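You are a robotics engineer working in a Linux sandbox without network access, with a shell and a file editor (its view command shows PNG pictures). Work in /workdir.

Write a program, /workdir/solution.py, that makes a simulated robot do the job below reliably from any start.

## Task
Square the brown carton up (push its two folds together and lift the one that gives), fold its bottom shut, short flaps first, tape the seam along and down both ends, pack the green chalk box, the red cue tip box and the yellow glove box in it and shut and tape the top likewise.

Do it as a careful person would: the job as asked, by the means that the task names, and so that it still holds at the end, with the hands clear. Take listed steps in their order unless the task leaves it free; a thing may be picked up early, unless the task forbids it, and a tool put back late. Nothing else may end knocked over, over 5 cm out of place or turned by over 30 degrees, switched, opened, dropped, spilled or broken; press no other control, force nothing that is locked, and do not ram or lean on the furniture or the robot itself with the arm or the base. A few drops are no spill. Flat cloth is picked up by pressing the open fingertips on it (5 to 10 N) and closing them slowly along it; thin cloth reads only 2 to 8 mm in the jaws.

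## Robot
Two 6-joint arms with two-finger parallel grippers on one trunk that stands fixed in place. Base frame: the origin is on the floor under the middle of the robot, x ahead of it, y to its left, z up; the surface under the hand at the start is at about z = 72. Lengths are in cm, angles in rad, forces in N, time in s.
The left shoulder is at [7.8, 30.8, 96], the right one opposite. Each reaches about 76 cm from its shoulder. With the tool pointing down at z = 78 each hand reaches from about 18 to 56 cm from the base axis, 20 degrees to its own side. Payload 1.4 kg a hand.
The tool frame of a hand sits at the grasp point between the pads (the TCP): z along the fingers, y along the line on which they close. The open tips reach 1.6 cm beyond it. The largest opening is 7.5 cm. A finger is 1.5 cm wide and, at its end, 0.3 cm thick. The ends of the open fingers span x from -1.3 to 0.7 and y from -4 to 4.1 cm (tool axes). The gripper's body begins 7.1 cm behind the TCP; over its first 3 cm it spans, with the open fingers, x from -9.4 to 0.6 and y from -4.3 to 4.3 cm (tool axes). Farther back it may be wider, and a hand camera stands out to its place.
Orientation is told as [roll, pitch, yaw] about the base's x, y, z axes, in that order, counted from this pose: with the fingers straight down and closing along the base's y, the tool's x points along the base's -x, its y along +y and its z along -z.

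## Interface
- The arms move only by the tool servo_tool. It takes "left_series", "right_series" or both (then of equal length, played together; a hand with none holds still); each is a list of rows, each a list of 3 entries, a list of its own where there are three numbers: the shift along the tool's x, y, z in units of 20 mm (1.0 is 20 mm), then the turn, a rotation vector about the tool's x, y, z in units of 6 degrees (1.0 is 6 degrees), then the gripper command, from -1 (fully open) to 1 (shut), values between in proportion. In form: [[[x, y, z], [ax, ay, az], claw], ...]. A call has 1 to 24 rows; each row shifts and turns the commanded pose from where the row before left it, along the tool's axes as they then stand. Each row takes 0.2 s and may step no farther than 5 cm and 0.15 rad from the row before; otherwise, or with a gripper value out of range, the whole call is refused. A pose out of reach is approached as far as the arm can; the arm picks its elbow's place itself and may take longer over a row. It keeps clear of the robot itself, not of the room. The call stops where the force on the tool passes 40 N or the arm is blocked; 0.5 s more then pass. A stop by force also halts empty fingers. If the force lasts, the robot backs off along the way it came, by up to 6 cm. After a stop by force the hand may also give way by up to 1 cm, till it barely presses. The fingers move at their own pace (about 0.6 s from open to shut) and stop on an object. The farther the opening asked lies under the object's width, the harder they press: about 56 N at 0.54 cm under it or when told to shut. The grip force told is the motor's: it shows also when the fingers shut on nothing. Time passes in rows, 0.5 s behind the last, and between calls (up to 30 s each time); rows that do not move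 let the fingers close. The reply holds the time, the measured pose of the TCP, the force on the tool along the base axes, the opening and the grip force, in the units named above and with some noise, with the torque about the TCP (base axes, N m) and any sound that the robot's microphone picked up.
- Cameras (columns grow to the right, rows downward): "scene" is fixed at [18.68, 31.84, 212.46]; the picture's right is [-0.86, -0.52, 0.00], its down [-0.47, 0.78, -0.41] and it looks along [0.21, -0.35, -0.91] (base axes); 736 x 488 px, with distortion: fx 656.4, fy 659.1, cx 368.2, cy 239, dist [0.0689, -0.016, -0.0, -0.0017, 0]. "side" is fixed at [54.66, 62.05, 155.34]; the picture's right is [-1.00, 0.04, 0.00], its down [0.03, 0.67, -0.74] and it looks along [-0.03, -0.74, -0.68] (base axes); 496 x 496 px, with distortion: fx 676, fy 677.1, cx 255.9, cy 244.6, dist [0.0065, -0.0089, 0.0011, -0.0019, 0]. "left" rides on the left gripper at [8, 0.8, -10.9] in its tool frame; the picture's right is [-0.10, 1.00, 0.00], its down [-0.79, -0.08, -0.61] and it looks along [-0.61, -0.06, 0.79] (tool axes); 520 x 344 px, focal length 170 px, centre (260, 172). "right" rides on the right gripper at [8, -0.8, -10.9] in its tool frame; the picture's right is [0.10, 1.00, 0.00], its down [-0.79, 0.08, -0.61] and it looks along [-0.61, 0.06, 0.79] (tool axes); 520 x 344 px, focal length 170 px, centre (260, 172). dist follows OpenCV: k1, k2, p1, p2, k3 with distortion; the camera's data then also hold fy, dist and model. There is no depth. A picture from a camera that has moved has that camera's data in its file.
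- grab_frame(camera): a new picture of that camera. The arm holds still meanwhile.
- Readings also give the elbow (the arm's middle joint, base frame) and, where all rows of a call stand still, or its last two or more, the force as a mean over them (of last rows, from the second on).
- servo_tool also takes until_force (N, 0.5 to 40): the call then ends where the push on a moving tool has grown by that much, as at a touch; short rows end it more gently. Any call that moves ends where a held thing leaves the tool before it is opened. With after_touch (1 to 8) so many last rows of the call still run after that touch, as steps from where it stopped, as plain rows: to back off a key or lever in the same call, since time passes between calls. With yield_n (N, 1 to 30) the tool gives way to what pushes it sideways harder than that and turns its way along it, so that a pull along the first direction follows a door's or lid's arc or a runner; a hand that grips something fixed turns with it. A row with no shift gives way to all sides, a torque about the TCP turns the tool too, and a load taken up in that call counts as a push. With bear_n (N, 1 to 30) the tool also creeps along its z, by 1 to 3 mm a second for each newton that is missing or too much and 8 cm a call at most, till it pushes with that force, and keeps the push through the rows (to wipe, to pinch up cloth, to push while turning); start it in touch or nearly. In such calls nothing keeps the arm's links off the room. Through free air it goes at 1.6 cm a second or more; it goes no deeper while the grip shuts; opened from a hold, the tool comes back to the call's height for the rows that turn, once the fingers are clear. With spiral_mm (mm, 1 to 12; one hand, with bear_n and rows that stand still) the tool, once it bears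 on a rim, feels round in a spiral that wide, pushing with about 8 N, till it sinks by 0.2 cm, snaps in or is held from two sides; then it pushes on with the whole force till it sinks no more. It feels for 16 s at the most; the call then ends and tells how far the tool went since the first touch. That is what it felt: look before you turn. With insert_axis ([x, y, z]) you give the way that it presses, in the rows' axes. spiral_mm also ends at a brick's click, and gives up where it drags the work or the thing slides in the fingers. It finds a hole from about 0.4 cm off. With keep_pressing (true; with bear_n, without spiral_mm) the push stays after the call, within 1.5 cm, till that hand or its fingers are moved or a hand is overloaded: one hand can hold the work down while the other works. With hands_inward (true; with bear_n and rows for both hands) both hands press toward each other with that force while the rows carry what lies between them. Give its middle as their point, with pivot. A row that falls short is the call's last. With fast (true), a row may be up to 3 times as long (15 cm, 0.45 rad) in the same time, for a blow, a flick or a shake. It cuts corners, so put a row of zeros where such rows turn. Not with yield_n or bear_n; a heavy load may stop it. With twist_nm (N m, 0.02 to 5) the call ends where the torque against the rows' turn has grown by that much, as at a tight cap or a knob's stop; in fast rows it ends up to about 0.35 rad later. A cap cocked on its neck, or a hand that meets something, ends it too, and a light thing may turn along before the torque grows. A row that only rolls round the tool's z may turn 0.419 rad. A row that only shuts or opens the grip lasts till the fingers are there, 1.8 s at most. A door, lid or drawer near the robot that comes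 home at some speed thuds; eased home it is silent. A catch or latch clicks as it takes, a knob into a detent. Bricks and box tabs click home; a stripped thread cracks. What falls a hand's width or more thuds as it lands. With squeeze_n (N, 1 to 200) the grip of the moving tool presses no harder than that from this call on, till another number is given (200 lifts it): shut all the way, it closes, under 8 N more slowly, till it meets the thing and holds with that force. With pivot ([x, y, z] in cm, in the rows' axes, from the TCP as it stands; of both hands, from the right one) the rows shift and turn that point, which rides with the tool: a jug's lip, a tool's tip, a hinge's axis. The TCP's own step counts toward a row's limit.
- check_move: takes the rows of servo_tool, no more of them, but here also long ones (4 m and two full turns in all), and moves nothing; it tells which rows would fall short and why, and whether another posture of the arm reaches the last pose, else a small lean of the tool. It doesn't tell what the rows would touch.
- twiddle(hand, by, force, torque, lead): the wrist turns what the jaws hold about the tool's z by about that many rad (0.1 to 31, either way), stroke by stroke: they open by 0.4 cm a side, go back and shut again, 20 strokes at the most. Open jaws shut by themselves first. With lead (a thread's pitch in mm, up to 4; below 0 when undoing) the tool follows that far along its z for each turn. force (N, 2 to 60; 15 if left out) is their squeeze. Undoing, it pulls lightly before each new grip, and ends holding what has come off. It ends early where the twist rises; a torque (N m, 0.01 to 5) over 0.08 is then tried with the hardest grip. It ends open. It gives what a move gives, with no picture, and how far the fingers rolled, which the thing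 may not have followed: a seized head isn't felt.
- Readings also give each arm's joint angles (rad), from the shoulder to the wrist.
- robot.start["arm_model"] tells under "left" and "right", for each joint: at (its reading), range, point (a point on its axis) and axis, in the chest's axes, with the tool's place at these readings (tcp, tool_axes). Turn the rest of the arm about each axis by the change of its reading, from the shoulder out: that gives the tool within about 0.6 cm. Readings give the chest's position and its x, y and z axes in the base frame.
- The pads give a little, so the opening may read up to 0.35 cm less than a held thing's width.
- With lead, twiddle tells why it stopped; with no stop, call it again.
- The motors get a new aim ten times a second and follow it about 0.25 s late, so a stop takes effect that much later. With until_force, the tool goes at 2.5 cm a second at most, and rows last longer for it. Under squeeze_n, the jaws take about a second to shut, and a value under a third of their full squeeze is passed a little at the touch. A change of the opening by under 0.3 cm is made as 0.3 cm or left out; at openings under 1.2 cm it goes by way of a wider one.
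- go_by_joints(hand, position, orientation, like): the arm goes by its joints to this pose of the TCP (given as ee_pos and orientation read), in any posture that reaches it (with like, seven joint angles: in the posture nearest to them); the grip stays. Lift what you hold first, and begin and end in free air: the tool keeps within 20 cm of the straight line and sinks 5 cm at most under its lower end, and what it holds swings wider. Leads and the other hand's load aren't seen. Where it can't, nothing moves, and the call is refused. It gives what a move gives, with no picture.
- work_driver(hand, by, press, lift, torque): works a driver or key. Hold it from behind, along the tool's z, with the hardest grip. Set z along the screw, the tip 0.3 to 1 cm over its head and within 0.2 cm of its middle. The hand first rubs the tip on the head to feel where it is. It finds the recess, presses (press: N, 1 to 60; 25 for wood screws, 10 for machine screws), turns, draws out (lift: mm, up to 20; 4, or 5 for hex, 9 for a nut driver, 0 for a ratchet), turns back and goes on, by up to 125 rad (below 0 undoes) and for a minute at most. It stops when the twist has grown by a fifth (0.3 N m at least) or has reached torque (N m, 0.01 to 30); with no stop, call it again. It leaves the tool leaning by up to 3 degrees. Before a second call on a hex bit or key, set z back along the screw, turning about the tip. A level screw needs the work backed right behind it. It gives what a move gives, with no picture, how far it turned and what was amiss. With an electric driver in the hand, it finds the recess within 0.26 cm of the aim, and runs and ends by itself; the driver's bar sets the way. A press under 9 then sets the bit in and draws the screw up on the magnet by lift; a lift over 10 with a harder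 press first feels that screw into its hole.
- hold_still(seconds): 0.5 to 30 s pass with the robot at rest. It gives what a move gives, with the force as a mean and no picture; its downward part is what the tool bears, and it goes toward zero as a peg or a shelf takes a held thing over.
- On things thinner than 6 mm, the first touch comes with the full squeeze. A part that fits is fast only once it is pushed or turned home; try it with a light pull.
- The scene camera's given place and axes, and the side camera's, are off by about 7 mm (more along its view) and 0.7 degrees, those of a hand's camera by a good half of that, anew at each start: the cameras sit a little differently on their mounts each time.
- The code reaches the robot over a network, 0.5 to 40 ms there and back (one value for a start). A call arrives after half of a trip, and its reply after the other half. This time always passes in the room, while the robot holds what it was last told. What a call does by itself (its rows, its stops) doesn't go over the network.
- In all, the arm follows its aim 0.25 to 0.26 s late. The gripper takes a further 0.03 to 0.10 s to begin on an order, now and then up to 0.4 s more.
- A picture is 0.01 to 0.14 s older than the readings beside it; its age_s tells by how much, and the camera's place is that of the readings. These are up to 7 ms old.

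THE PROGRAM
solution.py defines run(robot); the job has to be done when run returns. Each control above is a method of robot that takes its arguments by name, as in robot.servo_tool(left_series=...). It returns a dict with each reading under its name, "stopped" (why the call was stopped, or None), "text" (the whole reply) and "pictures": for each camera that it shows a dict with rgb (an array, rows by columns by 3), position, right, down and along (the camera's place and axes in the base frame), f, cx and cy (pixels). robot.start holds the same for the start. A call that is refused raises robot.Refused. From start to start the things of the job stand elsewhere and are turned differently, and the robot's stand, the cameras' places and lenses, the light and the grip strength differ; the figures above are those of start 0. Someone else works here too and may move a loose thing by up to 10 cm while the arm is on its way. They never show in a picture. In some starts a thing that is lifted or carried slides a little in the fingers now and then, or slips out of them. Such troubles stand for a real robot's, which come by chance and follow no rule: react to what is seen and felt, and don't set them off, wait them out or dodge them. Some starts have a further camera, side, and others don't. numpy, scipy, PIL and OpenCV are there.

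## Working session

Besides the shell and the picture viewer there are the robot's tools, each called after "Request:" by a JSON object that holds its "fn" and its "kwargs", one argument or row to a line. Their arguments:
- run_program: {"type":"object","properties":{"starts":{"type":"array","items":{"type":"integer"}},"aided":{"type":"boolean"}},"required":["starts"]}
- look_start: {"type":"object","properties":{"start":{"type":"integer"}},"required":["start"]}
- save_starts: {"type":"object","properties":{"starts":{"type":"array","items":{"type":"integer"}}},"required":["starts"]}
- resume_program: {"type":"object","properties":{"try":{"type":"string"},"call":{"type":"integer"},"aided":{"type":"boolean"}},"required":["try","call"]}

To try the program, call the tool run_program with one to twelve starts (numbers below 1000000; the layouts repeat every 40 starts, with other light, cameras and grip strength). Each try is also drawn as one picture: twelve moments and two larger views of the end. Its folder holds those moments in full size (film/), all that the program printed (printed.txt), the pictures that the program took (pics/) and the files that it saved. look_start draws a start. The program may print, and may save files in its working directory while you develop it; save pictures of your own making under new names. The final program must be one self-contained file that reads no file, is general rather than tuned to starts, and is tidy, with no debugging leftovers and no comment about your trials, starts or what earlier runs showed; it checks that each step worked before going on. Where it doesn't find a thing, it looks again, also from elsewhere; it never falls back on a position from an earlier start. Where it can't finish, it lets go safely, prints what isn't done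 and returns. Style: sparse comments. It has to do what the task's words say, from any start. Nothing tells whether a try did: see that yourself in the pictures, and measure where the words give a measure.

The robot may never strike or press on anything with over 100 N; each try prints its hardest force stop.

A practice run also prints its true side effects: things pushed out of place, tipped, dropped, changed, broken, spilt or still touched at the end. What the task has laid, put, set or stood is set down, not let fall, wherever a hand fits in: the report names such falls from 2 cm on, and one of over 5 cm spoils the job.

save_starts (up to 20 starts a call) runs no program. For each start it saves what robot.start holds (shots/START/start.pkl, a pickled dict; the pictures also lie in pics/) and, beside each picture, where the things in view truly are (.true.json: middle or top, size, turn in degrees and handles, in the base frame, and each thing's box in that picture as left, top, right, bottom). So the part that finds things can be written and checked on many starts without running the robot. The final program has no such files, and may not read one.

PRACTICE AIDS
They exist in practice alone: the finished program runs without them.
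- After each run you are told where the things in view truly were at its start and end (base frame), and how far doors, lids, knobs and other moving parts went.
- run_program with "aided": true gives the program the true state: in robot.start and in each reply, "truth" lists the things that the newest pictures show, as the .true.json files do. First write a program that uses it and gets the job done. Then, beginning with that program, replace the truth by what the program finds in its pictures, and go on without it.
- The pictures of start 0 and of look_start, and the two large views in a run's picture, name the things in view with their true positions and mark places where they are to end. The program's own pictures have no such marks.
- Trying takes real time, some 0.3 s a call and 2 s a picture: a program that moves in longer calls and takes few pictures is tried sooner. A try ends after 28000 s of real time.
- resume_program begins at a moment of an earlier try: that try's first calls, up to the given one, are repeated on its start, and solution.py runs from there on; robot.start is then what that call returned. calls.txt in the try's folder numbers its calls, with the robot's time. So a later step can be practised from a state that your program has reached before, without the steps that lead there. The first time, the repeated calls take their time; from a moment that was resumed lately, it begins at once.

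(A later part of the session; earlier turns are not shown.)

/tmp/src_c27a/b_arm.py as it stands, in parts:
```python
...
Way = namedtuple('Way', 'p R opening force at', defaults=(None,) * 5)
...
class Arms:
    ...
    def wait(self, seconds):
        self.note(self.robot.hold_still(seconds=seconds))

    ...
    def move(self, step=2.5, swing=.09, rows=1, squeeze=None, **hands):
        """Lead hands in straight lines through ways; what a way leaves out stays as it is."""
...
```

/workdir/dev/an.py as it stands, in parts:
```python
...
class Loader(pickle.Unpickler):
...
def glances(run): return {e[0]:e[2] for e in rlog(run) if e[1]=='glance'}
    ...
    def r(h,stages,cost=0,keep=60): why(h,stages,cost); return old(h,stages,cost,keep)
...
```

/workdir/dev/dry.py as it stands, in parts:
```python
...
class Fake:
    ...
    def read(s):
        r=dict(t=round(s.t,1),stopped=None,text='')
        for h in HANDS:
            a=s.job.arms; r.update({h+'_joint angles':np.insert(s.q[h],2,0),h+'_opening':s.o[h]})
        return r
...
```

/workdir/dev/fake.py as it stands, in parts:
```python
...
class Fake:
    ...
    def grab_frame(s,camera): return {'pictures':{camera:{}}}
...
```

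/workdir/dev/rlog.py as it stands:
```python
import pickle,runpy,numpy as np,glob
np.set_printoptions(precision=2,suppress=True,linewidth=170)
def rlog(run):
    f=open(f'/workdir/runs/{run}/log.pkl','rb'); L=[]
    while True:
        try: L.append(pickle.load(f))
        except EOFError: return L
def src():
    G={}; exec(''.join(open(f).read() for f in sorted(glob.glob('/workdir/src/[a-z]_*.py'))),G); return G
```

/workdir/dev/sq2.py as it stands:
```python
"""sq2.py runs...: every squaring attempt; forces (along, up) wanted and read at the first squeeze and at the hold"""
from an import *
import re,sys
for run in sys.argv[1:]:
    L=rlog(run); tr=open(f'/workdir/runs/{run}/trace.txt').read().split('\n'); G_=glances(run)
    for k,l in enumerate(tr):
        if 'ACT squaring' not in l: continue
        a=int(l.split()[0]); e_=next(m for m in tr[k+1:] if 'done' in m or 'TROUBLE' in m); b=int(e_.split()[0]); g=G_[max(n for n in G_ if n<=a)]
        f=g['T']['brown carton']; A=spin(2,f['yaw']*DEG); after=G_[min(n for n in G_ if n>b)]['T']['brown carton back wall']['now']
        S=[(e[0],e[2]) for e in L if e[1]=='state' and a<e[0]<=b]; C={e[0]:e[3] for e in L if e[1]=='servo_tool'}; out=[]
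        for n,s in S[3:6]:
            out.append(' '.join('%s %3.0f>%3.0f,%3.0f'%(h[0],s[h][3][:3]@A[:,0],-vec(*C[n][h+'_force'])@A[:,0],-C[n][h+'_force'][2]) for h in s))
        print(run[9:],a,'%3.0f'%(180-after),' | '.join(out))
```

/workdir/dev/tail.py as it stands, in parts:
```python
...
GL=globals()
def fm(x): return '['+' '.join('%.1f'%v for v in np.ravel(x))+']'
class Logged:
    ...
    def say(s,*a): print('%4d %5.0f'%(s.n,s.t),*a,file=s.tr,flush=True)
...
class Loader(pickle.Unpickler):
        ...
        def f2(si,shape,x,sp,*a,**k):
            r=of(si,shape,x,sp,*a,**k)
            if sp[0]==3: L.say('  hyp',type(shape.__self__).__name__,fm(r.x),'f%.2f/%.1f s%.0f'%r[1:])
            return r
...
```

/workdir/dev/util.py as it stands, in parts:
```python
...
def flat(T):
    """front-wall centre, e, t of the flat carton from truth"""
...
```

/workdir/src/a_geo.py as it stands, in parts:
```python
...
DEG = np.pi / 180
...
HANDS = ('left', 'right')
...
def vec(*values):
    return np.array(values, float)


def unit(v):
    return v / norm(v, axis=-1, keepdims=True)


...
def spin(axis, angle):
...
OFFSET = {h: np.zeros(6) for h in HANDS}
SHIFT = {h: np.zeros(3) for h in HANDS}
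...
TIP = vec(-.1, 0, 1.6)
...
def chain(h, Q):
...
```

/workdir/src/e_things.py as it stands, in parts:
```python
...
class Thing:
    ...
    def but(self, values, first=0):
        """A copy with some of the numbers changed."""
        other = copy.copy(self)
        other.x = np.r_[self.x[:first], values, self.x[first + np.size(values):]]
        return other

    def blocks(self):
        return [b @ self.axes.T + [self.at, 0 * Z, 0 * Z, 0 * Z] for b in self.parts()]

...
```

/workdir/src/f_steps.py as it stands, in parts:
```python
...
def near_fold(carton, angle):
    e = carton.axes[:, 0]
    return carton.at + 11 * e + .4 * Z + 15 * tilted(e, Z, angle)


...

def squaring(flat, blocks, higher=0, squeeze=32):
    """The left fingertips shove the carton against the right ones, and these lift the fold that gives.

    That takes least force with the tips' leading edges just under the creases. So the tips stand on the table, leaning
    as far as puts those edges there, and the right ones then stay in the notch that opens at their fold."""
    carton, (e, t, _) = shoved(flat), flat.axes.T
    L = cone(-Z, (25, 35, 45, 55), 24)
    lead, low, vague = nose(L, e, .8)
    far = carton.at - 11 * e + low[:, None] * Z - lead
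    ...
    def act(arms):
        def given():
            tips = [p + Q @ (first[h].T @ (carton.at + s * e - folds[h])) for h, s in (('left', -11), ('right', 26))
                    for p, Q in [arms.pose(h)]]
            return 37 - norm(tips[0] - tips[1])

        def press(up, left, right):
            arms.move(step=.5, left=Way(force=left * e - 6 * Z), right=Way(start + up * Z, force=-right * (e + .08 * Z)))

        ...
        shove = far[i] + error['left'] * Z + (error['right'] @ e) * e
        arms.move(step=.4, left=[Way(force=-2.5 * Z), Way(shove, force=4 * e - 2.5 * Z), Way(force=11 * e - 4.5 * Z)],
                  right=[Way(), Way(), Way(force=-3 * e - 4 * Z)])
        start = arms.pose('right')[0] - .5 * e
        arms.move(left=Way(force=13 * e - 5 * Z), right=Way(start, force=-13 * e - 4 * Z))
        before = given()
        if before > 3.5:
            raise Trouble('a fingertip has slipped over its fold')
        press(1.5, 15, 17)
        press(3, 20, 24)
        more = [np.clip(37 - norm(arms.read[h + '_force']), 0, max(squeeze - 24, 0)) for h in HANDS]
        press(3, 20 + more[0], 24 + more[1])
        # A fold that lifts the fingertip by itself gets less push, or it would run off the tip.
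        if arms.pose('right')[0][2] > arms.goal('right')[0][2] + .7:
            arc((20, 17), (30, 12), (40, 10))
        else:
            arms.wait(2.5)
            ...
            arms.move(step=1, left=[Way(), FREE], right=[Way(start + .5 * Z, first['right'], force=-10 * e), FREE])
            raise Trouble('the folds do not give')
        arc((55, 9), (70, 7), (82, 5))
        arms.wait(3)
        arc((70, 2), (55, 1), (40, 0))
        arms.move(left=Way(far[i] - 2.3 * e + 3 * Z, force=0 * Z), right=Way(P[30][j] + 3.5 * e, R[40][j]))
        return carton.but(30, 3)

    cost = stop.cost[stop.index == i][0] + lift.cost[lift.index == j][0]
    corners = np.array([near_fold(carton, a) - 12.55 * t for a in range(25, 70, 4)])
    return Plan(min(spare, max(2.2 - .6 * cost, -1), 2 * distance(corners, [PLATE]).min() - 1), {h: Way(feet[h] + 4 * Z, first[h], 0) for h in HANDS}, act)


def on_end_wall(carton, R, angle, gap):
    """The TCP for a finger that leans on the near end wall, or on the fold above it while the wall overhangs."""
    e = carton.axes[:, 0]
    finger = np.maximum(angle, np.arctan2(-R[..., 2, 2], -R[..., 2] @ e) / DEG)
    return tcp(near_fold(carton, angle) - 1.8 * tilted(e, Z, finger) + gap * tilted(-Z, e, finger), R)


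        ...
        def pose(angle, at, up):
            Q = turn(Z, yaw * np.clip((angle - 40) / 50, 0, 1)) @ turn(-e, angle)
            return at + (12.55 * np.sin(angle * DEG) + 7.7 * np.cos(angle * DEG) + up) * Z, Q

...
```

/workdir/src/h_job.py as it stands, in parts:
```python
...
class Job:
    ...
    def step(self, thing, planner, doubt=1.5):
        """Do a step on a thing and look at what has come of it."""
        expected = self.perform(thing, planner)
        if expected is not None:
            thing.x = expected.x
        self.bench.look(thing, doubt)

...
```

```bash
cd /workdir && cat src/a_geo.py | sed -n 1,346p
```

```text
"""Square up a flat carton, tape its bottom, pack three boxes in it and tape its top."""
import copy
import itertools
import re
from collections import namedtuple
from contextlib import suppress
from functools import partial

import cv2
import numpy as np
from numpy.linalg import norm
from scipy.optimize import minimize
from scipy.sparse import coo_matrix
from scipy.sparse.csgraph import connected_components, dijkstra
from scipy.spatial.transform import Rotation

DEG = np.pi / 180
X, Y, Z = np.eye(3)
TABLE = 72.0
HANDS = ('left', 'right')
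OTHER = {'left': 'right', 'right': 'left'}


class Trouble(Exception):
    """A step has not worked."""


class NoWay(Trouble):
    """No free way leads a hand to its goal."""


# ---------------------------------------------------------------- geometry

def vec(*values):
    return np.array(values, float)


def unit(v):
    return v / norm(v, axis=-1, keepdims=True)


def wrap(angle, period=360):
    return (angle + period / 2) % period - period / 2


def heading(degrees):
    return tilted(X, Y, degrees)


def bearing(v):
    return np.arctan2(v[..., 1], v[..., 0]) / DEG


def spin(axis, angle):
    i, j = (axis + 1) % 3, (axis + 2) % 3
    M = np.zeros(np.shape(angle) + (3, 3))
    M[..., axis, axis] = 1
    M[..., i, i] = M[..., j, j] = np.cos(angle)
    M[..., j, i] = np.sin(angle)
    M[..., i, j] = -np.sin(angle)
    return M


def turn(axis, degrees):
    return Rotation.from_rotvec(axis * np.asarray(degrees)[..., None] * DEG).as_matrix()


def apply(R, v):
    return (R @ v[..., None])[..., 0]


def tilted(start, toward, degrees):
    angle = np.asarray(degrees)[..., None] * DEG
    return np.cos(angle) * start + np.sin(angle) * toward


def combinations(*choices):
    return [column.ravel() for column in np.meshgrid(*choices, indexing='ij')]


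def rotvec(R):
    return Rotation.from_matrix(R).as_rotvec()


def frame(z, x=None, y=None):
    z = unit(z)
    y = unit(np.cross(z, np.cross(y, z) if x is None else x))
    return np.stack(np.broadcast_arrays(np.cross(y, z), y, z), -1)


def cone(axis, leans, rolls=16):
    """Tool orientations whose z leans from the axis by the given angles, in all directions and rolls."""
    base, found = frame(axis, x=vec(1, .01, .02)), []
    for lean in leans:
        for way in np.linspace(0, 360, max(1, round(24 * np.sin(lean * DEG))), endpoint=False):
            found.append(base @ turn(heading(way), lean) @ spin(2, np.arange(rolls) * 2 * np.pi / rolls))
    return np.concatenate(found)


def tacky(R):
    """Those orientations in which a fingertip bears down with its pad; leaning onto one of its edges, it slides."""
    return R[abs(R[..., 2, 0]) < -.62 * R[..., 2, 2]]


def near(R, most):
    """Orientations within so many degrees of R, and what share of that each is off."""
    grid = np.transpose(combinations(*[np.linspace(-1, 1, 9)] * 3))
    grid = grid[norm(grid, axis=1) <= 1]
    return R @ turn(grid, most), norm(grid, axis=1)


def place(P, R, points):
    return P[..., None, :] + points @ np.swapaxes(R, -1, -2)


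def block(middle, a, b, c):
    """A box given by its middle and three half edges."""
    return np.array([middle, a, b, c], float)


def grown(b, margin):
    return np.vstack([b[0], b[1:] + margin * unit(b[1:])])


SIGNS = np.array([[1, i, j, k] for i in (-1, 1) for j in (-1, 1) for k in (-1, 1)], float)


def distance(points, blocks):
    """From each point to the nearest block; below zero inside one."""
    flat = points.reshape(-1, 3).T.astype(np.float32)
    best = np.full(flat.shape[1], 99, np.float32)
    for b in np.asarray(blocks, np.float32):
        half = norm(b[1:], axis=1, keepdims=True)
        d = abs(b[1:] / half @ (flat - b[0][:, None])) - half
        best = np.minimum(best, np.sqrt((np.maximum(d, 0) ** 2).sum(0)) + np.minimum(d.max(0), 0))
    return best.reshape(points.shape[:-1])


def intrusion(points, blocks, margin=1):
    """How much a set of points reaches into the blocks and a margin round them."""
    return np.maximum(margin - distance(points, blocks), 0).sum(-1)


# ---------------------------------------------------------------- the arms' model

SIDE = {'left': -1, 'right': 1}
BASE = {h: vec(6, -30 * SIDE[h], 96) for h in HANDS}
LOW = vec(-1.6, -1.536, .035, -1.536, .035, -2.059)
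HIGH = vec(1.64, 2.059, 3.054, 1.536, 3.107, 2.059)
# Set by the calibration: true less read joint angles, and how far each arm's base lies from its place.
OFFSET = {h: np.zeros(6) for h in HANDS}
SHIFT = {h: np.zeros(3) for h in HANDS}
STIFFNESS = vec(80, 80, 80, 10, 10, 10)
UPPER, FORE, WRIST, TOOL = 26.4, vec(24.5, 0, 6), 7.4, vec(4.4, 0, 16.63)
AHEAD = spin(1, np.pi / 2)
TIP = vec(-.1, 0, 1.6)
PLATE = block(vec(-5.3, 0, 82.6), 20 * X, 42 * Y, 2.3 * Z)
UNDER_PLATE = grown(PLATE - np.outer((1, 0, 0, 0), 8 * Z), 1)
MAST = block(vec(-5.3, 0, 135), 2 * X, 2 * Y, 50 * Z)
TRUNK = [PLATE, MAST] + [block(BASE[h] - 5.6 * Z, 3.3 * X, 3.3 * Y, 10 * Z) for h in HANDS]
TOP = block(vec(0, 0, TABLE - 50), 300 * X, 300 * Y, 50 * Z)

# Balls (x, y, z, radius) round the robot's parts.
HAND_BALLS = vec([0, 0, 0, 1.2], [-1.5, 0, -3.5, 2.5], [-2, 2, -8, 2.6], [-2, -2, -8, 2.6], [-7, 2, -8, 2.6],
                 [-7, -2, -8, 2.6], [-4.4, 0, -12.5, 3.2], [8, 0, -10.9, 2.6], [4, 0, -10, 2.6])
JAW_BALLS = vec([-.4, 0, .3, 1], [-.3, 1.6, -5.6, 1], [-8.4, 1.4, -6, 1.2])
FORE_BALLS = vec([0, 0, 0, 5.5], [3.5, 0, 3.5, 4.6], [10, 0, 5.5, 4.6], [15, 0, 6.5, 4], [19.5, 0, 7, 4],
                 [24.5, 0, 6, 5.5])
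WRIST_BALLS = vec([3.7, 0, 4.4, 3.9], [7.7, 0, 6.8, 3.7], [7, 0, -.3, 3.4])
UPPER_BALLS = vec([0, 0, -8, 4], [0, 0, -15, 4])
GUARD_FINGER = vec([-.4, 0, .3, 0], [-.3, .5, -2.7, 0], [-.3, 1.6, -5.6, 0], [-4.8, 1.6, -5.5, 0], [-8.4, 1.4, -6, 0])
GUARD_BODY = vec([-7.9, 3.1, -7.8, 0], [-.7, 2.9, -7.2, 0], [-3.6, 3, -8.1, 0], [8.9, .9, -12.3, 0], [3, .7, -12.6, 0],
                 [-4.4, 0, -16.63, 2.2])
BODY_BALLS = vec(*([x, y, -8.6, 1.6] for x in (-7.9, -4.4, -.9) for y in (-2.8, 0, 2.8)), [-4.4, 0, -12.5, 3.3],
                 [8, .6, -11.2, 1.8], [8, -.6, -11.2, 1.8], [5.3, 0, -11.2, 1], [2.6, 0, -11.2, 1])
FINGER_BALLS = vec([.3, .15, 1.3, .3], [-.7, .15, 1.3, .3], [.2, .3, -.4, .4], [0, .45, -2.2, .55], [0, .55, -4, .65],
                   [0, .65, -5.8, .75], [-1.9, .3, 0, .4], [-3.2, .4, -1.4, .5], [-4.5, .45, -2.7, .55],
                   [-6.5, .55, -3.6, .65], [-8.7, .6, -4.6, .7], [-8.7, .65, -6.3, .75])
NOTHING = np.zeros((0, 4))

Chain = namedtuple('Chain', 'P R turret upper fore wrist shoulder elbow bend cuff')


def chain(h, Q):
    g, q = SIDE[h], np.moveaxis(Q, -1, 0)
    turret, pitch = spin(2, g * q[0]), q[1] + q[2] - np.pi / 2
    upper, fore, wrist = (turret @ spin(1, a) for a in (q[1], pitch, pitch + q[3]))
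    shoulder = BASE[h] + SHIFT[h] + 2 * turret[..., 0]
    elbow = shoulder + UPPER * upper[..., 2]
    bend = elbow + fore @ FORE
    cuff = bend + WRIST * wrist[..., 0]
    R = wrist @ spin(2, -g * (q[4] - np.pi / 2)) @ spin(0, g * q[5]) @ AHEAD
    return Chain(cuff + R @ TOOL, R, turret, upper, fore, wrist, shoulder, elbow, bend, cuff)


def slack(h, Q):
    return np.minimum(Q - OFFSET[h] - LOW, HIGH - Q + OFFSET[h]).min(-1)


def limited(h, Q, margin=0):
    return np.clip(Q, LOW + OFFSET[h] + margin, HIGH + OFFSET[h] - margin)


def joints(h, P, R):
    """Inverse kinematics: the joint angles, and the margin (rad) to their limits and to full stretch."""
    g, fore = SIDE[h], norm(FORE)
    W = P - R @ TOOL - BASE[h] - SHIFT[h]
    swing = np.arctan2(W[..., 1], W[..., 0])
    N = spin(2, -swing) @ R @ AHEAD.T
    yaw, roll = np.arcsin(np.clip(N[..., 1, 0], -1, 1)), np.arctan2(-N[..., 1, 2], N[..., 1, 1])
    pitch = (np.arctan2(-N[..., 2, 0], N[..., 0, 0]) + 2) % (2 * np.pi) - 2
    r, z = np.hypot(W[..., 0], W[..., 1]) - 2 - WRIST * np.cos(pitch), W[..., 2] + WRIST * np.sin(pitch)
    span = np.hypot(r, z)
    knee = np.arccos(np.clip((span ** 2 - UPPER ** 2 - fore ** 2) / (2 * UPPER * fore), -1, 1))
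    lift = np.arctan2(r, z) - np.arctan2(fore * np.sin(knee), UPPER + fore * np.cos(knee))
    knee = knee + np.arctan2(FORE[2], FORE[0])
    Q = np.stack([g * swing, lift, knee, pitch - lift - knee + np.pi / 2, np.pi / 2 - g * yaw, g * roll], -1)
    return Q, np.minimum(slack(h, Q), (UPPER + fore - span) / 8)


def spring(h, c, force, moment=0):
    """How far the soft joints must be led ahead for the tool to exert a force and a moment about the TCP."""
    y = c.turret[..., 1]
    axes = np.stack([SIDE[h] * c.turret[..., 2], y, y, y, -SIDE[h] * c.wrist[..., 2], SIDE[h] * c.R[..., 2]], -2)
    arms = c.P[..., None, :] - np.stack([BASE[h] + 0 * c.P, c.shoulder, c.elbow, c.bend, c.cuff, c.cuff], -2)
    torques = np.cross(arms / 100, force[..., None, :]) + (moment + 0 * force)[..., None, :]
    return (axes * torques).sum(-1) / STIFFNESS


def lag(c, drags, weight):
    """How far friction lets the joints trail in the directions that they last moved in; it grows with what they bear."""
    moments = (c.P - 11 * c.R[..., 2] + .7 * c.bend)[..., None, :] + np.stack([c.elbow - 2.7 * c.shoulder, -1.7 * c.elbow], -2)
    friction = vec(.4, .38, .31, 1.08, 1, .87) + weight * vec(0, .04, 0, .06, 0, 0) + 0 * drags
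    friction[..., 1:3] += abs(apply(moments, c.turret[..., 0])) * [.0138, .0163]
    return (friction * drags - vec(0, .17, .14, 0, 0, 0)) * DEG


def balls(P, R, local):
    centres = place(P, R, local[:, :3])
    return np.concatenate([centres, np.broadcast_to(local[:, 3:], centres.shape[:-1] + (1,))], -1)


def links(c):
    return np.concatenate([balls(c.elbow, c.fore, FORE_BALLS), balls(c.bend, c.wrist, WRIST_BALLS),
                           balls(c.elbow, c.upper, UPPER_BALLS)], -2)


def hull(c, opening=0, held=NOTHING):
    jaw = JAW_BALLS + [0, opening / 2, 0, 0]
    return np.concatenate([balls(c.P, c.R, np.vstack([HAND_BALLS, jaw, jaw * [1, -1, 1, 1], held])), links(c)], -2)


def skin(c, opening, held=NOTHING):
    finger = FINGER_BALLS + [0, opening / 2, 0, 0]
    return balls(c.P, c.R, np.vstack([finger, finger * [1, -1, 1, 1], BODY_BALLS, held]))


def room(B, blocks):
    return (distance(B[..., :3], blocks) - B[..., 3]).min(-1)


def apart(A, B):
    gaps = norm(A[..., :, None, :3] - B[..., None, :, :3], axis=-1) - A[..., :, None, 3] - B[..., None, :, 3]
    return gaps.min((-1, -2))


def guard(h, Q, opening):
    """The room left before the robot, going by its readings, refuses to come nearer to its own trunk."""
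    c, half = chain(h, Q - OFFSET[h]), np.vstack([GUARD_FINGER + [0, opening / 2, 0, 0], GUARD_BODY])
    hand = balls(c.P - SHIFT[h], c.R, np.vstack([half, half[:-1] * [1, -1, 1, 1]]))
    return np.minimum(room(hand, TRUNK), distance(c.bend - SHIFT[h], [PLATE, MAST]) - 3.3) - 3.6


def tcp(point, R, push=None):
    """The TCP that puts the fingertips at a point; with a push, the corner of them that leads."""
    if push is None:
        return point - R @ TIP
    lead = np.clip(4 * apply(np.swapaxes(R, -1, -2), unit(push)), -1, 1) * [.75, .3, 0]
    return point - apply(R, lead + TIP)


TIP_EDGES = np.array([[x, y * (.3 + .15 * up), 1.6 - up] for up in np.arange(0, 4, .15) for x in (.6, -.9 - up) for y in (1, -1)])


def jut(R, face, along, span):
    """How far shut fingers stand out from their tips toward a sheet that ends so far beyond these."""
    points = (TIP_EDGES - TIP) @ np.swapaxes(R, -1, -2)
    return np.where(points @ along < span, -points @ face, 0).max(-1)


def nose(R, push, below):
    """Where shut fingertips meet the edge of a low thing: from the TCP, over their lowest corner, and how vague that is."""
    points = TIP_EDGES @ np.swapaxes(R, -1, -2)
    height = points[..., 2] - points[..., 2].min(-1, keepdims=True)
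    weight = np.exp(points @ push / .025) * (height < below)
    weight /= weight.sum(-1, keepdims=True)
    mean = (weight * height).sum(-1)
    return (weight[..., None] * points).sum(-2), mean, np.sqrt((weight * (height - mean[..., None]) ** 2).sum(-1))


Stage = namedtuple('Stage', 'P R blocks opening force held', defaults=(0, 0 * Z, NOTHING))
Options = namedtuple('Options', 'index room cost hulls')
# Orientations in which a hand has failed; the next plan prefers others.
SHUNNED = {h: [] for h in HANDS}


def worth(spare):
    return np.minimum(spare, 2.5) + 30 * np.minimum(spare - .3, 0)


def rate(h, stages, cost=0, keep=60):
    """Rank candidate hand poses (the first axis of each stage) by cost and by the least room they leave."""
    n = max(len(s.P) if s.P.ndim > 1 else 1 for s in stages)
    found = [joints(h, np.broadcast_to(s.P, (n, 3)), np.broadcast_to(s.R, (n, 3, 3))) for s in stages]
    index, cost = np.arange(n), cost + sum((np.exp(((stages[0].R * R).sum((-1, -2)) - 3) / .06) for R in SHUNNED[h]), np.zeros(n))
    spare = np.minimum(3, 10 * np.min([margin for _, margin in found], 0))

    def prune(most):
        order = np.argsort(cost[index] - worth(spare))[:most]
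        order = order[spare[order] > min(0, spare[order].max() - .5)]
        return index[order], spare[order]

    led = []
    index, spare = prune(n)
    for s, (Q, _) in zip(stages, found):
        led.append(Q.copy())
        if s.force.any():
            led[-1][index] += spring(h, chain(h, Q[index]), s.force)
            spare = np.minimum(spare, np.minimum(10 * slack(h, led[-1][index]), guard(h, led[-1][index], s.opening)) + .5)
        spare = np.minimum(spare, guard(h, Q[index], s.opening))
    for s, (Q, _) in zip(stages, found):
        index, spare = prune(1500)
        c = chain(h, Q[index])
        spare = np.minimum(spare, np.minimum(room(links(c), s.blocks), 3 * room(skin(c, s.opening, s.held), s.blocks)))
    index, spare = prune(keep)
    return Options(index, spare, cost[index], [hull(chain(h, Q[index]), s.opening, s.held) for s, Q in zip(stages, led)])


def pair(first, second, together):
    """The best two options and their room, given which of their stages happen together."""
    gap = np.min([[apart(one, second.hulls[j]) for one in first.hulls[i]] for i, j in together], 0)
    a, b = first.room[:, None], second.room[None]
    spare = np.minimum(gap - 1, np.minimum(a, b))
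    value = worth(spare) + .1 * (a + b) + .03 * np.minimum(gap, 8) - first.cost[:, None] - second.cost
    i, j = np.unravel_index(value.argmax(), value.shape)
    return first.index[i], second.index[j], spare[i, j]
```

```bash
cd /workdir && dev/py dev/sq2.py 127_start271 127_start275 127_start268 127_start283 127_start281 127_start280 127_start282 127_start279 127_start270 127_start294 2>&1 | cut -c1-190; grep -n "!" runs/127_start268/trace.txt | cut -c1-220 | head -20
```

```text
271 87   8 l  13> 13, -4 r -13>-16, -9 | l  15> 16, -4 r -17>-17,  4 | l  20> 21, -5 r -24>-23,  1
271 113  11 l  13> 13, -3 r -13>-14, -9 | l  15> 16, -4 r -17>-17,  3 | l  20> 17, -5 r -24>-17,  2
271 179   4 l  13> 13, -2 r -13>-15, -9 | l  15> 15, -3 r -17>-16,  3 | l  20> 13, -0 r -24>-12,  1
271 233  14 l  13> 12, -2 r -13>-15,-11 | l  15> 15, -4 r -17>-15,  4 | l  20> 13, -1 r -24>-10,  2
271 371   7 l  13> 11, -2 r -13>-18,-10 | l  15> 15, -4 r -17>-16,  3 | l  20> 19, -3 r -24>-20, -1
271 398  11 l  13> 11, -3 r -13>-17,-10 | l  15> 13, -4 r -17>-17,  2 | l  20> 19, -3 r -24>-22, -4
275 74   9 l  13> 13, -2 r -13>-15, -6 | l  15> 13, -4 r -17>-15,  3 | l  20> 18, -2 r -24>-21,  2
275 101  33 l  13> 10, -2 r -13>-16, -6 | l  15> 12, -2 r -17>-17,  2 | l  20> 13, -2 r -24>-17,  4
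275 140  24 l  13> 12, -1 r -13>-15, -7 | l  15> 14, -3 r -17>-16,  2 | l  20> 17, -3 r -24>-20, -0
275 181  12 l  13> 13, -1 r -13>-15, -5 | l  15> 14, -2 r -17>-16,  2 | l  20> 17, -3 r -24>-21, -2
275 236   4 
275 301  24 l  13> 10, -3 r -13>-17, -8 | l  15> 14, -3 r -17>-17,  2 | l  20> 19, -4 r -24>-21, -2
275 342   3 
275 419  15 l  13> 11, -3 r -13>-19, -8 | l  15> 10, -4 r -17>-16,  2 | l  20> 20, -4 r -24>-23, -1
268 132   6 l  13> 11, -4 r -13>-17, -8 | l  15> 15, -4 r -17>-17,  5 | l  20> 18, -4 r -24>-20,  3
268 159   7 l  13> 11, -2 r -13>-19,-10 | l  15> 13, -5 r -17>-15,  3 | l  20> 20, -3 r -24>-22, -0
268 201  18 l  13> 10, -3 r -13>-23, -9 | l  15> 15, -5 r -17>-13,  4 | l  20> 19, -4 r -24>-20,  2
268 243   6 l  13> 13, -4 r -13>-24,-10 | l  15> 15, -6 r -17>-18,  2 | l  20> 18, -5 r -24>-20,  1
268 287  16 l  13> 14, -4 r -13>-24, -8 | l  15> 14, -5 r -17>-16,  3 | l  20> 19, -5 r -24>-20, -1
268 342  24 l  13> 12, -2 r -13>-19, -8 | l  15> 16, -6 r -17>-14,  3 | l  20> 20, -5 r -24>-20,  0
268 418  13 l  13> 15, -2 r -13>-19,-11 | l  15> 16, -5 r -17>-15,  3 | l  20> 19, -3 r -24>-20,  1
268 461  36 l  13> 13, -4 r -13>-20, -5 | l  15> 16, -4 r -17>-18,  3 | l  20> 20, -4 r -24>-21, -1
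283 87   2 l  13> 13, -2 r -13>-16,-11 | l  15> 13, -3 r -17>-19,  4 | l  20> 20, -4 r -24>-21,  3
283 113  38 l  13> 12, -2 r -13>-16,-12 | l  15> 15, -4 r -17>-20,  4 | l  20> 20, -4 r -24>-20,  2
281 101   2 
281 139  37 l  13> 12, -6 r -13>-19, -8 | l  15> 13, -8 r -17>-16,  4 | l  20> 18, -8 r -24>-20,  2
280 105  37 l  13> 12, -2 r -13>-12, -8 | l  15> 14, -3 r -17>-17,  3 | l  20> 18, -3 r -24>-21,  1
282 77  37 l  13> 15, -3 r -13>-18, -7 | l  15> 15, -4 r -17>-16,  5 | l  20> 19, -4 r -24>-20,  3
279 75  38 l  13> 13, -2 r -13>-18,-15 | l  15> 14, -2 r -17>-16,  6 | l  20> 20, -4 r -24>-20,  3
270 151  34 l  13> 14, -3 r -13>-15,-13 | l  15> 13, -5 r -17>-15,  5 | l  20> 19, -3 r -24>-19,  4
294 117  36 l  13> 13, -4 r -13>-15,-18 | l  15> 14, -3 r -17>-15,  5 | l  20> 19, -3 r -24>-21,  5
12:  61   132      ! [('stopped', 'stopped in row 5 (left hand): the held thing left the tool; the commanded pose is now the measured one')]
38: 166   318      ! [('stopped', 'stopped in row 6 (left hand): the arm was blocked (hand on something outside); the commanded pose is now the measured one')]
59: 252   492      ! [('stopped', 'stopped in row 7 (left hand): the force on the tool passed its limit at 56 N (the readings are from after the stop); the commanded pose is now the measured one')]
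70: 295   599      ! [('stopped', 'stopped (left hand): the force on the tool passed its limit at 139 N (the readings are from after the stop); the commanded pose is now the measured one')]
175: 672  1488      ! [('heard', 'rip, rip')]
176: 674  1490      ! [('heard', 'rip')]
177: 675  1492      ! [('heard', 'rip')]
178: 676  1494      ! [('heard', 'rip')]
179: 677  1496      ! [('heard', 'rip')]
180: 680  1507      ! [('heard', 'rip')]
181: 681  1509      ! [('heard', 'rip, rip')]
182: 682  1511      ! [('heard', 'rip')]
183: 683  1513      ! [('heard', 'rip')]
184: 684  1515      ! [('heard', 'rip')]
185: 685  1517      ! [('heard', 'rip')]
186: 686  1518      ! [('heard', 'rip')]
187: 688  1523      ! [('heard', 'rip')]
188: 689  1526      ! [('heard', 'snap')]
308:1068  2189      ! [('stopped', 'stopped in row 8 (right hand): the held thing left the tool; the commanded pose is now the measured one')]
320:1111  2259      ! [('heard', 'rip')]
```

```bash
cd /workdir && sed -n 8,50p runs/127_start275/trace.txt | cut -c1-170; cat dev/mv.py
```

```text
  54    90 STEP 1 squaring the carton up
  54    90  plan dragging left right room3.0 cpu0.3
  59   125   see carton off0.3 [37.8 -12.4 -135.8 3.9] err [-0.7 -0.7 -0.8 1.9] tilt0 f0.90/1.0 cpu0.6
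  59   125  ACT dragging
  63   134  done dragging
  68   142   see carton off1.9 [42.3 -16.9 -133.3 0.1] err [-0.8 -0.7 0.7 -1.9] tilt0 f0.97/2.9 cpu0.5
  68   142  plan squaring left right room0.9 cpu0.1
  74   155   see carton off0.5 [42.4 -16.7 -133.8 2.6] err [-0.7 -0.5 0.2 0.6] tilt0 f0.97/2.0 cpu0.5
  74   155  ACT squaring
  84   179  TROUBLE the folds do not give @ act:1262 < act:2770 < perform:2214 < perform:2772 < step:2223 < act:2465
  95   200   see carton off3.1 [41.4 -16.5 -126.6 7.1] err [-0.8 -0.7 0.4 -1.8] tilt0 f0.97/2.9 f0.97/2.9 cpu1.3
  95   200  plan squaring left right room0.9 cpu0.2
 101   213   see carton off0.2 [41.4 -16.4 -126.4 9.1] err [-0.8 -0.6 0.6 0.2] tilt0 f0.96/1.7 cpu0.5
 101   213  ACT squaring
 113   243  done squaring
 118   250   see carton off2.2 [38.8 -18.6 -124.7 34.5] err [-0.7 -0.4 -0.7 1.1] tilt0 f0.97/3.0 cpu0.4
 118   250  plan dragging left right room3.0 cpu0.3
 125   269   see carton off0.4 [38.9 -18.9 -125.1 33.1] err [-0.6 -0.7 -1.1 -0.1] tilt0 f0.93/2.0 cpu0.5
 125   269  ACT dragging
 129   280  done dragging
 134   286   see carton off1.5 [45.8 -13.8 -130.0 1.3] err [-0.7 -0.7 -0.0 -0.8] tilt0 f0.97/2.9 cpu0.4
 134   286  plan squaring left right room1.2 cpu0.1
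 140   297   see carton off0.3 [45.8 -13.5 -130.1 2.6] err [-0.7 -0.4 -0.1 0.5] tilt0 f0.98/1.5 cpu0.5
 140   297  ACT squaring
 150   322  TROUBLE the folds do not give @ act:1262 < act:2770 < perform:2214 < perform:2772 < step:2223 < act:2465
 161   338   see carton off7.3 [41.6 -17.2 -123.7 23.8] err [-0.6 -0.5 0.3 -0.6] tilt0 f0.97/2.9 f0.97/2.9 cpu1.3
 161   338  plan dragging left right room3.0 cpu0.3
 166   348   see carton off0.6 [41.5 -17.4 -124.6 24.2] err [-0.7 -0.7 -0.6 -0.2] tilt0 f0.94/2.0 cpu0.5
 166   348  ACT dragging
 170   358  done dragging
 175   364   see carton off0.5 [41.4 -14.8 -129.7 1.0] err [-0.7 -0.6 0.3 -1.1] tilt0 f0.95/3.0 cpu0.4
 175   364  plan squaring left right room0.6 cpu0.1
 181   377   see carton off0.4 [41.3 -14.8 -130.4 3.2] err [-0.8 -0.6 -0.4 1.1] tilt0 f0.97/2.3 cpu0.4
 181   377  ACT squaring
 190   399  TROUBLE the folds do not give @ act:1262 < act:2770 < perform:2214 < perform:2772 < step:2223 < act:2465
 201   419   see carton off1.4 [41.5 -15.7 -132.1 9.6] err [-0.4 -0.7 -0.1 -2.2] tilt0 f0.94/2.8 cpu0.4
 201   419  plan dragging left right room3.0 cpu0.3
 206   445   see carton off0.2 [41.3 -15.6 -132.0 13.0] err [-0.6 -0.6 0.0 1.2] tilt0 f0.95/1.2 cpu0.6
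 206   445  ACT dragging
 210   454  done dragging
 215   460   see carton off0.8 [43.9 -19.8 -131.3 1.6] err [-0.8 -0.6 -0.3 -0.4] tilt0 f0.98/2.9 cpu0.4
 215   460  plan dragging left right room2.7 cpu0.2
 220   475   see carton off0.4 [44.0 -20.0 -131.9 3.9] err [-0.7 -0.8 -0.9 1.9] tilt0 f0.91/0.9 cpu0.5
"""mv.py RUN first last: each call's end pose, error, force, opening"""
import sys; from rlog import *
G=src(); globals().update(G)
L=rlog(sys.argv[1]); a,b=int(sys.argv[2]),int(sys.argv[3]); rd={}
for n,kind,k,r in L:
    if kind=='glance': OFFSET.update(k['OFFSET']); SHIFT.update(k['SHIFT'])
    if kind=='servo_tool': rd=r; rows=max(len(v) for kk,v in k.items() if 'series' in kk)
    if a<=n<=b and kind=='state':
        for h,(aim,sent,drag,w,ang,wt) in k.items():
            if sys.argv[4:] and h!=sys.argv[4]: continue
            g,c=chain(h,aim),chain(h,ang); f=lambda v:' '.join('%.1f'%x for x in v)
            print(n,h[0],'r%d'%rows,'aim',f(g.P),'off',f(c.P-g.P),'z',' '.join('%.2f'%x for x in g.R[:,2]),'x',' '.join('%.2f'%x for x in g.R[:,0]),'F',f(w[:3]),'read',' '.join('%.0f'%x for x in rd[h+'_force']),'o%.1f'%rd[h+'_opening'])
```

```bash
cd /workdir && cat > dev/sq3.py <<'E'
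"""sq3.py runs...: every squaring attempt; tips (s,t,z) after each late call, relative to where they stood at 13/13"""
from an import *
import re,sys,glob
runs=[r.split('/')[-1] for a in sys.argv[1:] for r in sorted(glob.glob('/workdir/runs/'+a+'*'))]
for run in runs:
    try: L=rlog(run)
    except Exception: continue
    tr=open(f'/workdir/runs/{run}/trace.txt').read().split('\n'); G_=glances(run)
    for k,l in enumerate(tr):
        if 'ACT squaring' not in l: continue
        a=int(l.split()[0]); e_=next(m for m in tr[k+1:] if 'done' in m or 'TROUBLE' in m); b=int(e_.split()[0]); g=G_[max(n for n in G_ if n<=a)]
        OFFSET.update(g['OFFSET']); SHIFT.update(g['SHIFT']); f=g['T']['brown carton']; A=spin(2,f['yaw']*DEG)
        T2=G_[min(n for n in G_ if n>b)]['T']; after=180-T2['brown carton back wall']['now']; f2=T2['brown carton']
        S=[(e[0],e[2]) for e in L if e[1]=='state' and a<e[0]<=b and len(e[2])==2]; C={e[0]:e[3] for e in L if e[1]=='servo_tool'}
        if len(S)<8: continue
        tip=lambda h,q:(chain(h,q).P+chain(h,q).R@TIP)@A
        o={h:tip(h,S[3][1][h][4]) for h in HANDS}; out=[]
        for n,s in S[5:8]:
            l_,r_=(tip(h,s[h][4])-o[h] for h in HANDS)
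            out.append('%4.1f %4.1f %4.1f/%4.1f %4.1f %4.1f F%2.0f>%2.0f'%(*l_,*r_,-s['right'][3][:3]@A[:,0],vec(*C[n]['right_force'])@A[:,0]))
        print(run[9:],'%3d'%a,'OK' if 'done' in e_ else 'no','%2.0f>%2.0f'%(180-g['T']['brown carton back wall']['now'],after),'dy%3.0f'%(f2['yaw']-f['yaw']),' | '.join(out))
E
dev/py dev/sq3.py 127 124 2>&1 | cut -c1-170
```

```text
268 132 no  2> 6 dy  4  0.3 -0.0 -0.0/-0.6  1.2  2.8 F24>20 |  0.5 -0.0  0.1/-0.7  1.3  2.8 F31>25 | -0.1  0.1  0.0/-2.2 -0.3  7.5 F11>13
268 201 no  3>18 dy 18  0.2  0.4  0.1/-0.9  0.8  3.4 F24>20 |  0.5  0.3  0.1/-1.0  0.9  3.5 F33>27 |  5.8 -1.8  0.5/-7.3  1.8 11.3 F11> 3
268 243 no  2> 6 dy 22  0.2 -0.2 -0.0/-0.6  0.2  2.9 F24>20 |  0.6 -0.3 -0.0/-0.8  0.4  3.3 F33>27 |  6.7 -3.0  0.1/-5.0  2.2  7.3 F23>-1
268 287 OK  2>16 dy 10  0.2 -0.1  0.0/-0.8  0.5  3.4 F24>20 |  0.7 -0.2  0.1/-0.9  0.6  3.6 F34>32 |  0.5 -0.5  0.0/-5.5  0.8  8.2 F11> 2
268 342 no  2>24 dy  9  0.2 -0.1  0.0/-0.8  0.7  3.5 F24>20 | 12.7 -6.6  1.7/-5.5 -0.1  8.2 F35> 3 |  6.7 -4.2 -0.2/-6.5  0.8 11.0 F10> 3
268 418 no  2>13 dy 11  0.2 -0.1 -0.0/-0.6  0.4  3.1 F24>20 |  0.6 -0.3  0.1/-0.8  0.5  3.3 F35>29 |  5.1 -2.0  0.8/-7.0  1.5 10.6 F11> 2
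268 461 OK  2>36 dy  0  0.2 -0.1  0.0/-0.7  0.8  3.3 F24>21 |  0.6 -0.2  0.1/-0.9  0.9  3.7 F33>30 | -0.3  0.0 -0.1/-6.0  0.6 11.5 F11>10
270 151 OK  2>34 dy  0  0.3  0.2  0.1/-0.7  1.0  2.7 F24>19 |  0.5  0.3  0.1/-0.8  1.1  2.7 F30>25 | -0.7  0.1  0.0/-4.2 -0.2  9.6 F11>14
271  87 no  2> 8 dy  6  0.3 -0.1  0.0/-0.6  0.6  2.7 F24>23 |  0.6 -0.3  0.0/-0.7  0.7  2.9 F32>26 | -0.1  0.1  0.0/-2.1  0.5  7.4 F11>15
271 113 no  8>11 dy  7  0.8 -0.3 -0.0/-2.4  0.4  4.3 F24>17 |  1.2 -0.5  0.0/-2.5  0.3  4.3 F32>26 |  0.0 -0.0 -0.0/-2.1  0.4  6.9 F10>16
271 179 no  3> 4 dy  6  0.6 -0.2  0.1/-1.5  0.5  3.9 F24>12 |  9.4 -5.3  0.4/-6.4  1.1  8.3 F35>11 |  6.0 -3.1 -0.0/-6.1  0.6  9.8 F10> 1
271 233 no  3>14 dy 11  1.2 -0.3  0.2/-1.8 -0.2  4.4 F24>10 |  9.5 -4.0  0.9/-5.3 -2.1  8.1 F35>10 |  5.8 -2.2 -0.0/-5.8 -0.2  9.9 F10> 1
271 371 no  2> 7 dy  3  0.1  0.1  0.1/-0.8  0.1  3.4 F24>20 |  0.4  0.1  0.6/-1.3 -0.2  4.2 F33>28 | -0.3  0.9  0.7/-2.1 -0.5  7.0 F10>14
271 398 no  7>11 dy  5  0.1 -0.2  0.0/-1.1  0.4  3.8 F24>22 |  0.8 -0.5  0.1/-2.2  0.4  4.9 F34>29 | -0.3 -0.2  0.0/-2.0  0.3  7.3 F10>14
275  74 no  2> 9 dy  7  0.4  0.0  0.0/-0.6  0.2  2.8 F24>21 |  0.9  0.1  0.1/-0.8 -0.3  3.4 F32>28 | -0.3 -0.0  0.0/-2.3 -0.3  7.9 F11>15
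275 101 OK  9>33 dy  3  0.9 -0.4  0.0/-2.3 -0.4  4.1 F24>17 |  1.2 -0.3  0.1/-2.5 -0.4  4.2 F32>26 | -0.2 -0.6 -0.1/-4.7  0.1  9.1 F10> 6
275 140 no  2>24 dy  6  0.5  0.1  0.2/-0.7 -0.1  3.3 F24>20 |  1.0  0.1  0.2/-0.8 -0.2  3.6 F33>29 |  6.2 -3.5 -0.1/-6.5  0.3 10.7 F11> 2
275 181 no  2>12 dy -2  0.4  0.1  0.1/-1.0  0.2  3.9 F24>21 |  1.3  0.1  0.7/-2.3  0.1  5.2 F34>29 | -0.1 -0.2  0.9/-1.9  0.3  7.1 F10>14
275 301 no  2>24 dy 12  0.3 -0.0  0.0/-0.7  0.6  3.4 F24>21 | 10.9 -5.6  1.5/-6.1  0.6  8.3 F35> 6 |  5.6 -3.6 -0.1/-6.1  1.2  9.9 F10> 1
275 419 no  2>15 dy 19  0.4  0.2  0.0/-0.7  0.4  3.5 F24>23 |  9.7 -5.3  0.6/-6.0  1.9  7.9 F35>10 |  5.8 -3.5 -0.2/-6.2  1.5  9.4 F10> 2
279  75 OK  2>38 dy  0  0.1  0.0  0.0/-0.7  0.9  2.8 F24>20 |  0.5  0.0  0.1/-0.9  0.9  3.0 F32>26 | -0.4  0.0 -0.1/-6.8  1.0 11.9 F11> 9
280 105 OK  2>37 dy  1  0.4  0.0  0.1/-0.7  0.2  3.3 F24>21 |  1.0  0.0  0.1/-1.0  0.0  3.7 F32>29 | -0.4  0.0  0.0/-4.1  0.5 10.0 F10>11
281 139 OK  2>37 dy  1  0.4  0.0  0.2/-0.7 -0.9  2.7 F24>20 |  0.8  0.0  0.3/-0.8 -1.0  2.8 F32>27 | -0.2  0.0 -0.0/-3.9  1.0  9.6 F11>14
282  77 OK  2>37 dy -1  0.2  0.0 -0.0/-0.6 -0.1  3.1 F24>20 |  0.6  0.0  0.1/-0.8 -0.1  3.3 F32>27 | -0.4  0.5 -0.0/-6.1  0.0 11.6 F11> 9
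283  87 no  2> 2 dy  2  0.2 -0.0  0.0/-0.4  0.8  2.4 F24>21 |  0.5 -0.1  0.0/-0.6  0.8  2.4 F31>25 | -0.6  0.1 -0.0/-1.7 -1.5  8.4 F11>17
283 113 OK  2>38 dy -2  0.2 -0.0  0.1/-0.6 -0.2  3.0 F24>20 |  0.6 -0.2  0.1/-0.8 -0.6  3.6 F32>27 | -0.3  0.1  0.0/-4.3 -0.5 10.0 F11>12
294 117 OK  2>36 dy  1  0.2 -0.1 -0.0/-0.4  0.9  2.8 F24>21 |  0.6 -0.1  0.1/-0.7  0.6  3.1 F32>24 | -0.7  0.3 -0.0/-3.7  0.6  8.9 F11>10
228 140 OK  2>36 dy  0  0.2 -0.0  0.0/-0.6  0.9  2.8 F24>19 |  0.6 -0.1  0.1/-0.9  1.0  3.2 F32>25 | -0.6  0.1  0.0/-4.8  0.5 10.1 F11>11
230 141 OK  2>36 dy  0  0.2  0.1  0.1/-0.5  1.0  2.4 F24>20 |  0.5  0.1  0.1/-0.8  1.0  2.5 F30>26 | -0.5 -0.0 -0.0/-3.7  0.2  9.1 F11>15
231 102 no  2> 7 dy  4  0.3 -0.2 -0.1/-0.6  1.2  2.4 F24>19 |  0.6 -0.3 -0.0/-0.6  1.2  2.5 F29>24 | -0.2  0.0 -0.1/-2.2  0.4  7.3 F11>17
231 132 OK  7>36 dy  1  0.3 -0.2 -0.1/-1.0  0.8  3.3 F24>20 |  0.6 -0.4 -0.1/-1.3  0.7  3.8 F30>27 | -0.6  0.1 -0.0/-4.0  0.9  8.3 F10> 8
232  59 OK  2>36 dy  0  0.3 -0.1  0.0/-0.6  1.0  2.6 F24>20 |  0.4 -0.2  0.0/-0.8  1.0  2.6 F29>22 | -0.3  0.0 -0.1/-3.3  0.4  8.8 F11>12
233  87 OK  2>38 dy  0  0.3 -0.2 -0.0/-0.5  0.4  2.9 F24>21 |  0.8 -0.2 -0.0/-0.8  0.4  3.3 F32>28 | -0.2 -0.1 -0.1/-4.2  0.5  9.9 F11>13
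235  76 OK  2>37 dy  0  0.4  0.1  0.1/-0.6 -0.2  3.0 F24>21 |  0.9  0.2  0.2/-0.9 -0.3  3.5 F32>25 | -0.3 -0.0 -0.1/-5.0  0.3 10.6 F11>12
236 112 no  2> 8 dy  4  0.5  0.0  0.1/-0.5  1.1  2.8 F24>19 |  1.0  0.2  0.2/-0.7  0.9  3.0 F32>27 | -0.4 -0.0  0.1/-2.4  0.5  7.8 F11>15
236 153 no  3>25 dy 20  0.4  0.1  0.1/-0.9  0.2  3.9 F24>22 | 12.7 -5.6  2.6/-7.3  0.8  8.2 F32> 1 |  3.7 -2.2 -0.0/-6.2  0.6  9.4 F10> 1
236 300 OK  2>29 dy  3  0.4 -0.1  0.1/-0.8  0.4  3.4 F24>22 |  0.9  0.0  0.1/-1.2  0.3  4.1 F33>30 |  0.4 -0.9 -0.2/-5.9  1.2  9.4 F10> 4
238  89 no  2> 2 dy  3  0.2 -0.1 -0.1/-0.5  0.8  2.8 F24>20 |  0.6 -0.0  0.0/-0.7  0.7  2.9 F31>26 | -0.8  0.2 -0.1/-1.9 -0.5  8.5 F11>16
238 116 OK  2>37 dy  0  0.3 -0.0  0.0/-0.7  0.4  3.2 F24>21 |  0.5 -0.1 -0.0/-1.0  0.2  3.5 F32>27 | -0.6  0.1  0.0/-4.6  0.2 10.1 F11>12
239  82 OK  2>38 dy  0  0.2 -0.0 -0.0/-0.7  0.8  3.2 F24>18 |  0.5 -0.0  0.0/-0.8  0.9  3.3 F32>24 | -0.3 -0.0 -0.1/-6.9  0.8 12.0 F11> 9
254 122 OK  2>35 dy -1  0.1  0.1 -0.0/-0.6  0.6  3.0 F24>17 |  0.4  0.0  0.1/-0.8  0.5  3.3 F32>27 | -0.7  0.5 -0.1/-4.8  0.3 10.1 F11>12
```

```bash
cd /workdir && cp -r src /tmp/src_c28a && cat > /tmp/mkprobe.py <<'E'
import sys
s=open('/workdir/src/f_steps.py').read()
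f=s[s.index('def squaring('):s.index('def on_end_wall')]
a=f.index('        press(1.5, 15, 17)'); b=f.index('    cost = stop.cost')
body=open(sys.argv[1]).read()
pre='''        o={h:arms.pose(h)[0]+arms.pose(h)[1]@TIP for h in HANDS}
        def log(tag):
            L_=GL['L']; r=L_.grab_frame(camera='scene'); T=L_.T; A=flat.axes
            d={h:(arms.pose(h)[0]+arms.pose(h)[1]@TIP-o[h])@A for h in HANDS}
            f,bw=T['brown carton'],T['brown carton back wall']
            L_.say('PR',tag,'th%.1f tilt%.1f z%.1f yaw%.1f'%(180-bw['now'],f['tilt'],f['centre'][2]-72,f['yaw']),'giv%.2f'%(given()-before),'L',fm(d['left']),'R',fm(d['right']),'F',fm(-vec(*arms.read['left_force'])@A),fm(-vec(*arms.read['right_force'])@A), '' if min(f['call'],bw['call'])==L_.n else 'old')
'''
open('/tmp/x.py','w').write('\n'+f[:a]+pre+body+'\n'+f[b:]+'''
def _sq(self):
    bench,carton=self.bench,self.bench.carton
    self.step(carton,lambda:squaring(carton,bench.blocks(carton)))
Job.square=_sq
''')
E
cat > /tmp/body1.py <<'E'
        def at(a, f):
            u=np.clip((a-2)/12,0,1); p=P[2][j]*(1-u)+P[14][j]*u if a<=14 else np.array([np.interp(a,list(P),[P[k][j][n] for k in P]) for n in range(3)])
            push=f*unit(carton.at - 11 * e - near_fold(carton, a)); k=min(P,key=lambda k:abs(k-a))
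            arms.move(step=.5,left=Way(force=-.9*(push@e)*e-5*Z),right=Way(p+start-close[j],R[k][j],force=push)); log('a%d f%d'%(a,f))
        log('start')
        at(8,13); at(14,13); at(14,16); at(14,19); at(14,22); arms.wait(3); log('wait'); at(14,25); at(14,28); at(14,31); arms.wait(3); log('wait')
        at(14,24); at(20,24); at(20,18); at(25,18); at(30,18); at(30,14); at(35,14); at(40,14); at(40,10); at(55,10); at(55,7); at(70,7); at(70,4); at(55,2); at(40,0)
        arms.move(left=Way(far[i] - 2.3 * e + 3 * Z, force=0 * Z), right=Way(P[30][j] + 3.5 * e, R[40][j])); log('end')
        return carton.but(30, 3)
E
python3 /tmp/mkprobe.py /tmp/body1.py && dev/mk.sh 2 127 /tmp/x.py; for s in 268 271 275 283; do echo $s; grep -n "plan squaring" runs/127_start$s/trace.txt | head -2; ls runs/127_start$s | grep ck | head -8 | tr '\n' ' '; done
```

```text
268
30: 126   236  plan squaring left right room0.6 cpu0.1
35: 154   293  plan squaring left right room0.7 cpu0.1
ck0000.pkl ck0054.pkl ck0077.pkl ck0096.pkl ck0126.pkl ck0154.pkl ck0180.pkl ck0195.pkl 271
19:  82   191  plan squaring left right room0.4 cpu0.1
24: 108   243  plan squaring left right room0.7 cpu0.2
ck0000.pkl ck0054.pkl ck0068.pkl ck0082.pkl ck0108.pkl ck0133.pkl ck0146.pkl ck0173.pkl 275
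14:  68   142  plan squaring left right room0.9 cpu0.1
19:  95   200  plan squaring left right room0.9 cpu0.2
ck0000.pkl ck0054.pkl ck0068.pkl ck0095.pkl ck0118.pkl ck0134.pkl ck0161.pkl ck0175.pkl 283
19:  81   162  plan squaring left right room1.0 cpu0.1
24: 108   210  plan squaring left right room0.6 cpu0.1
ck0000.pkl ck0054.pkl ck0081.pkl ck0108.pkl ck0131.pkl ck0149.pkl ck0166.pkl ck0208.pkl 
```

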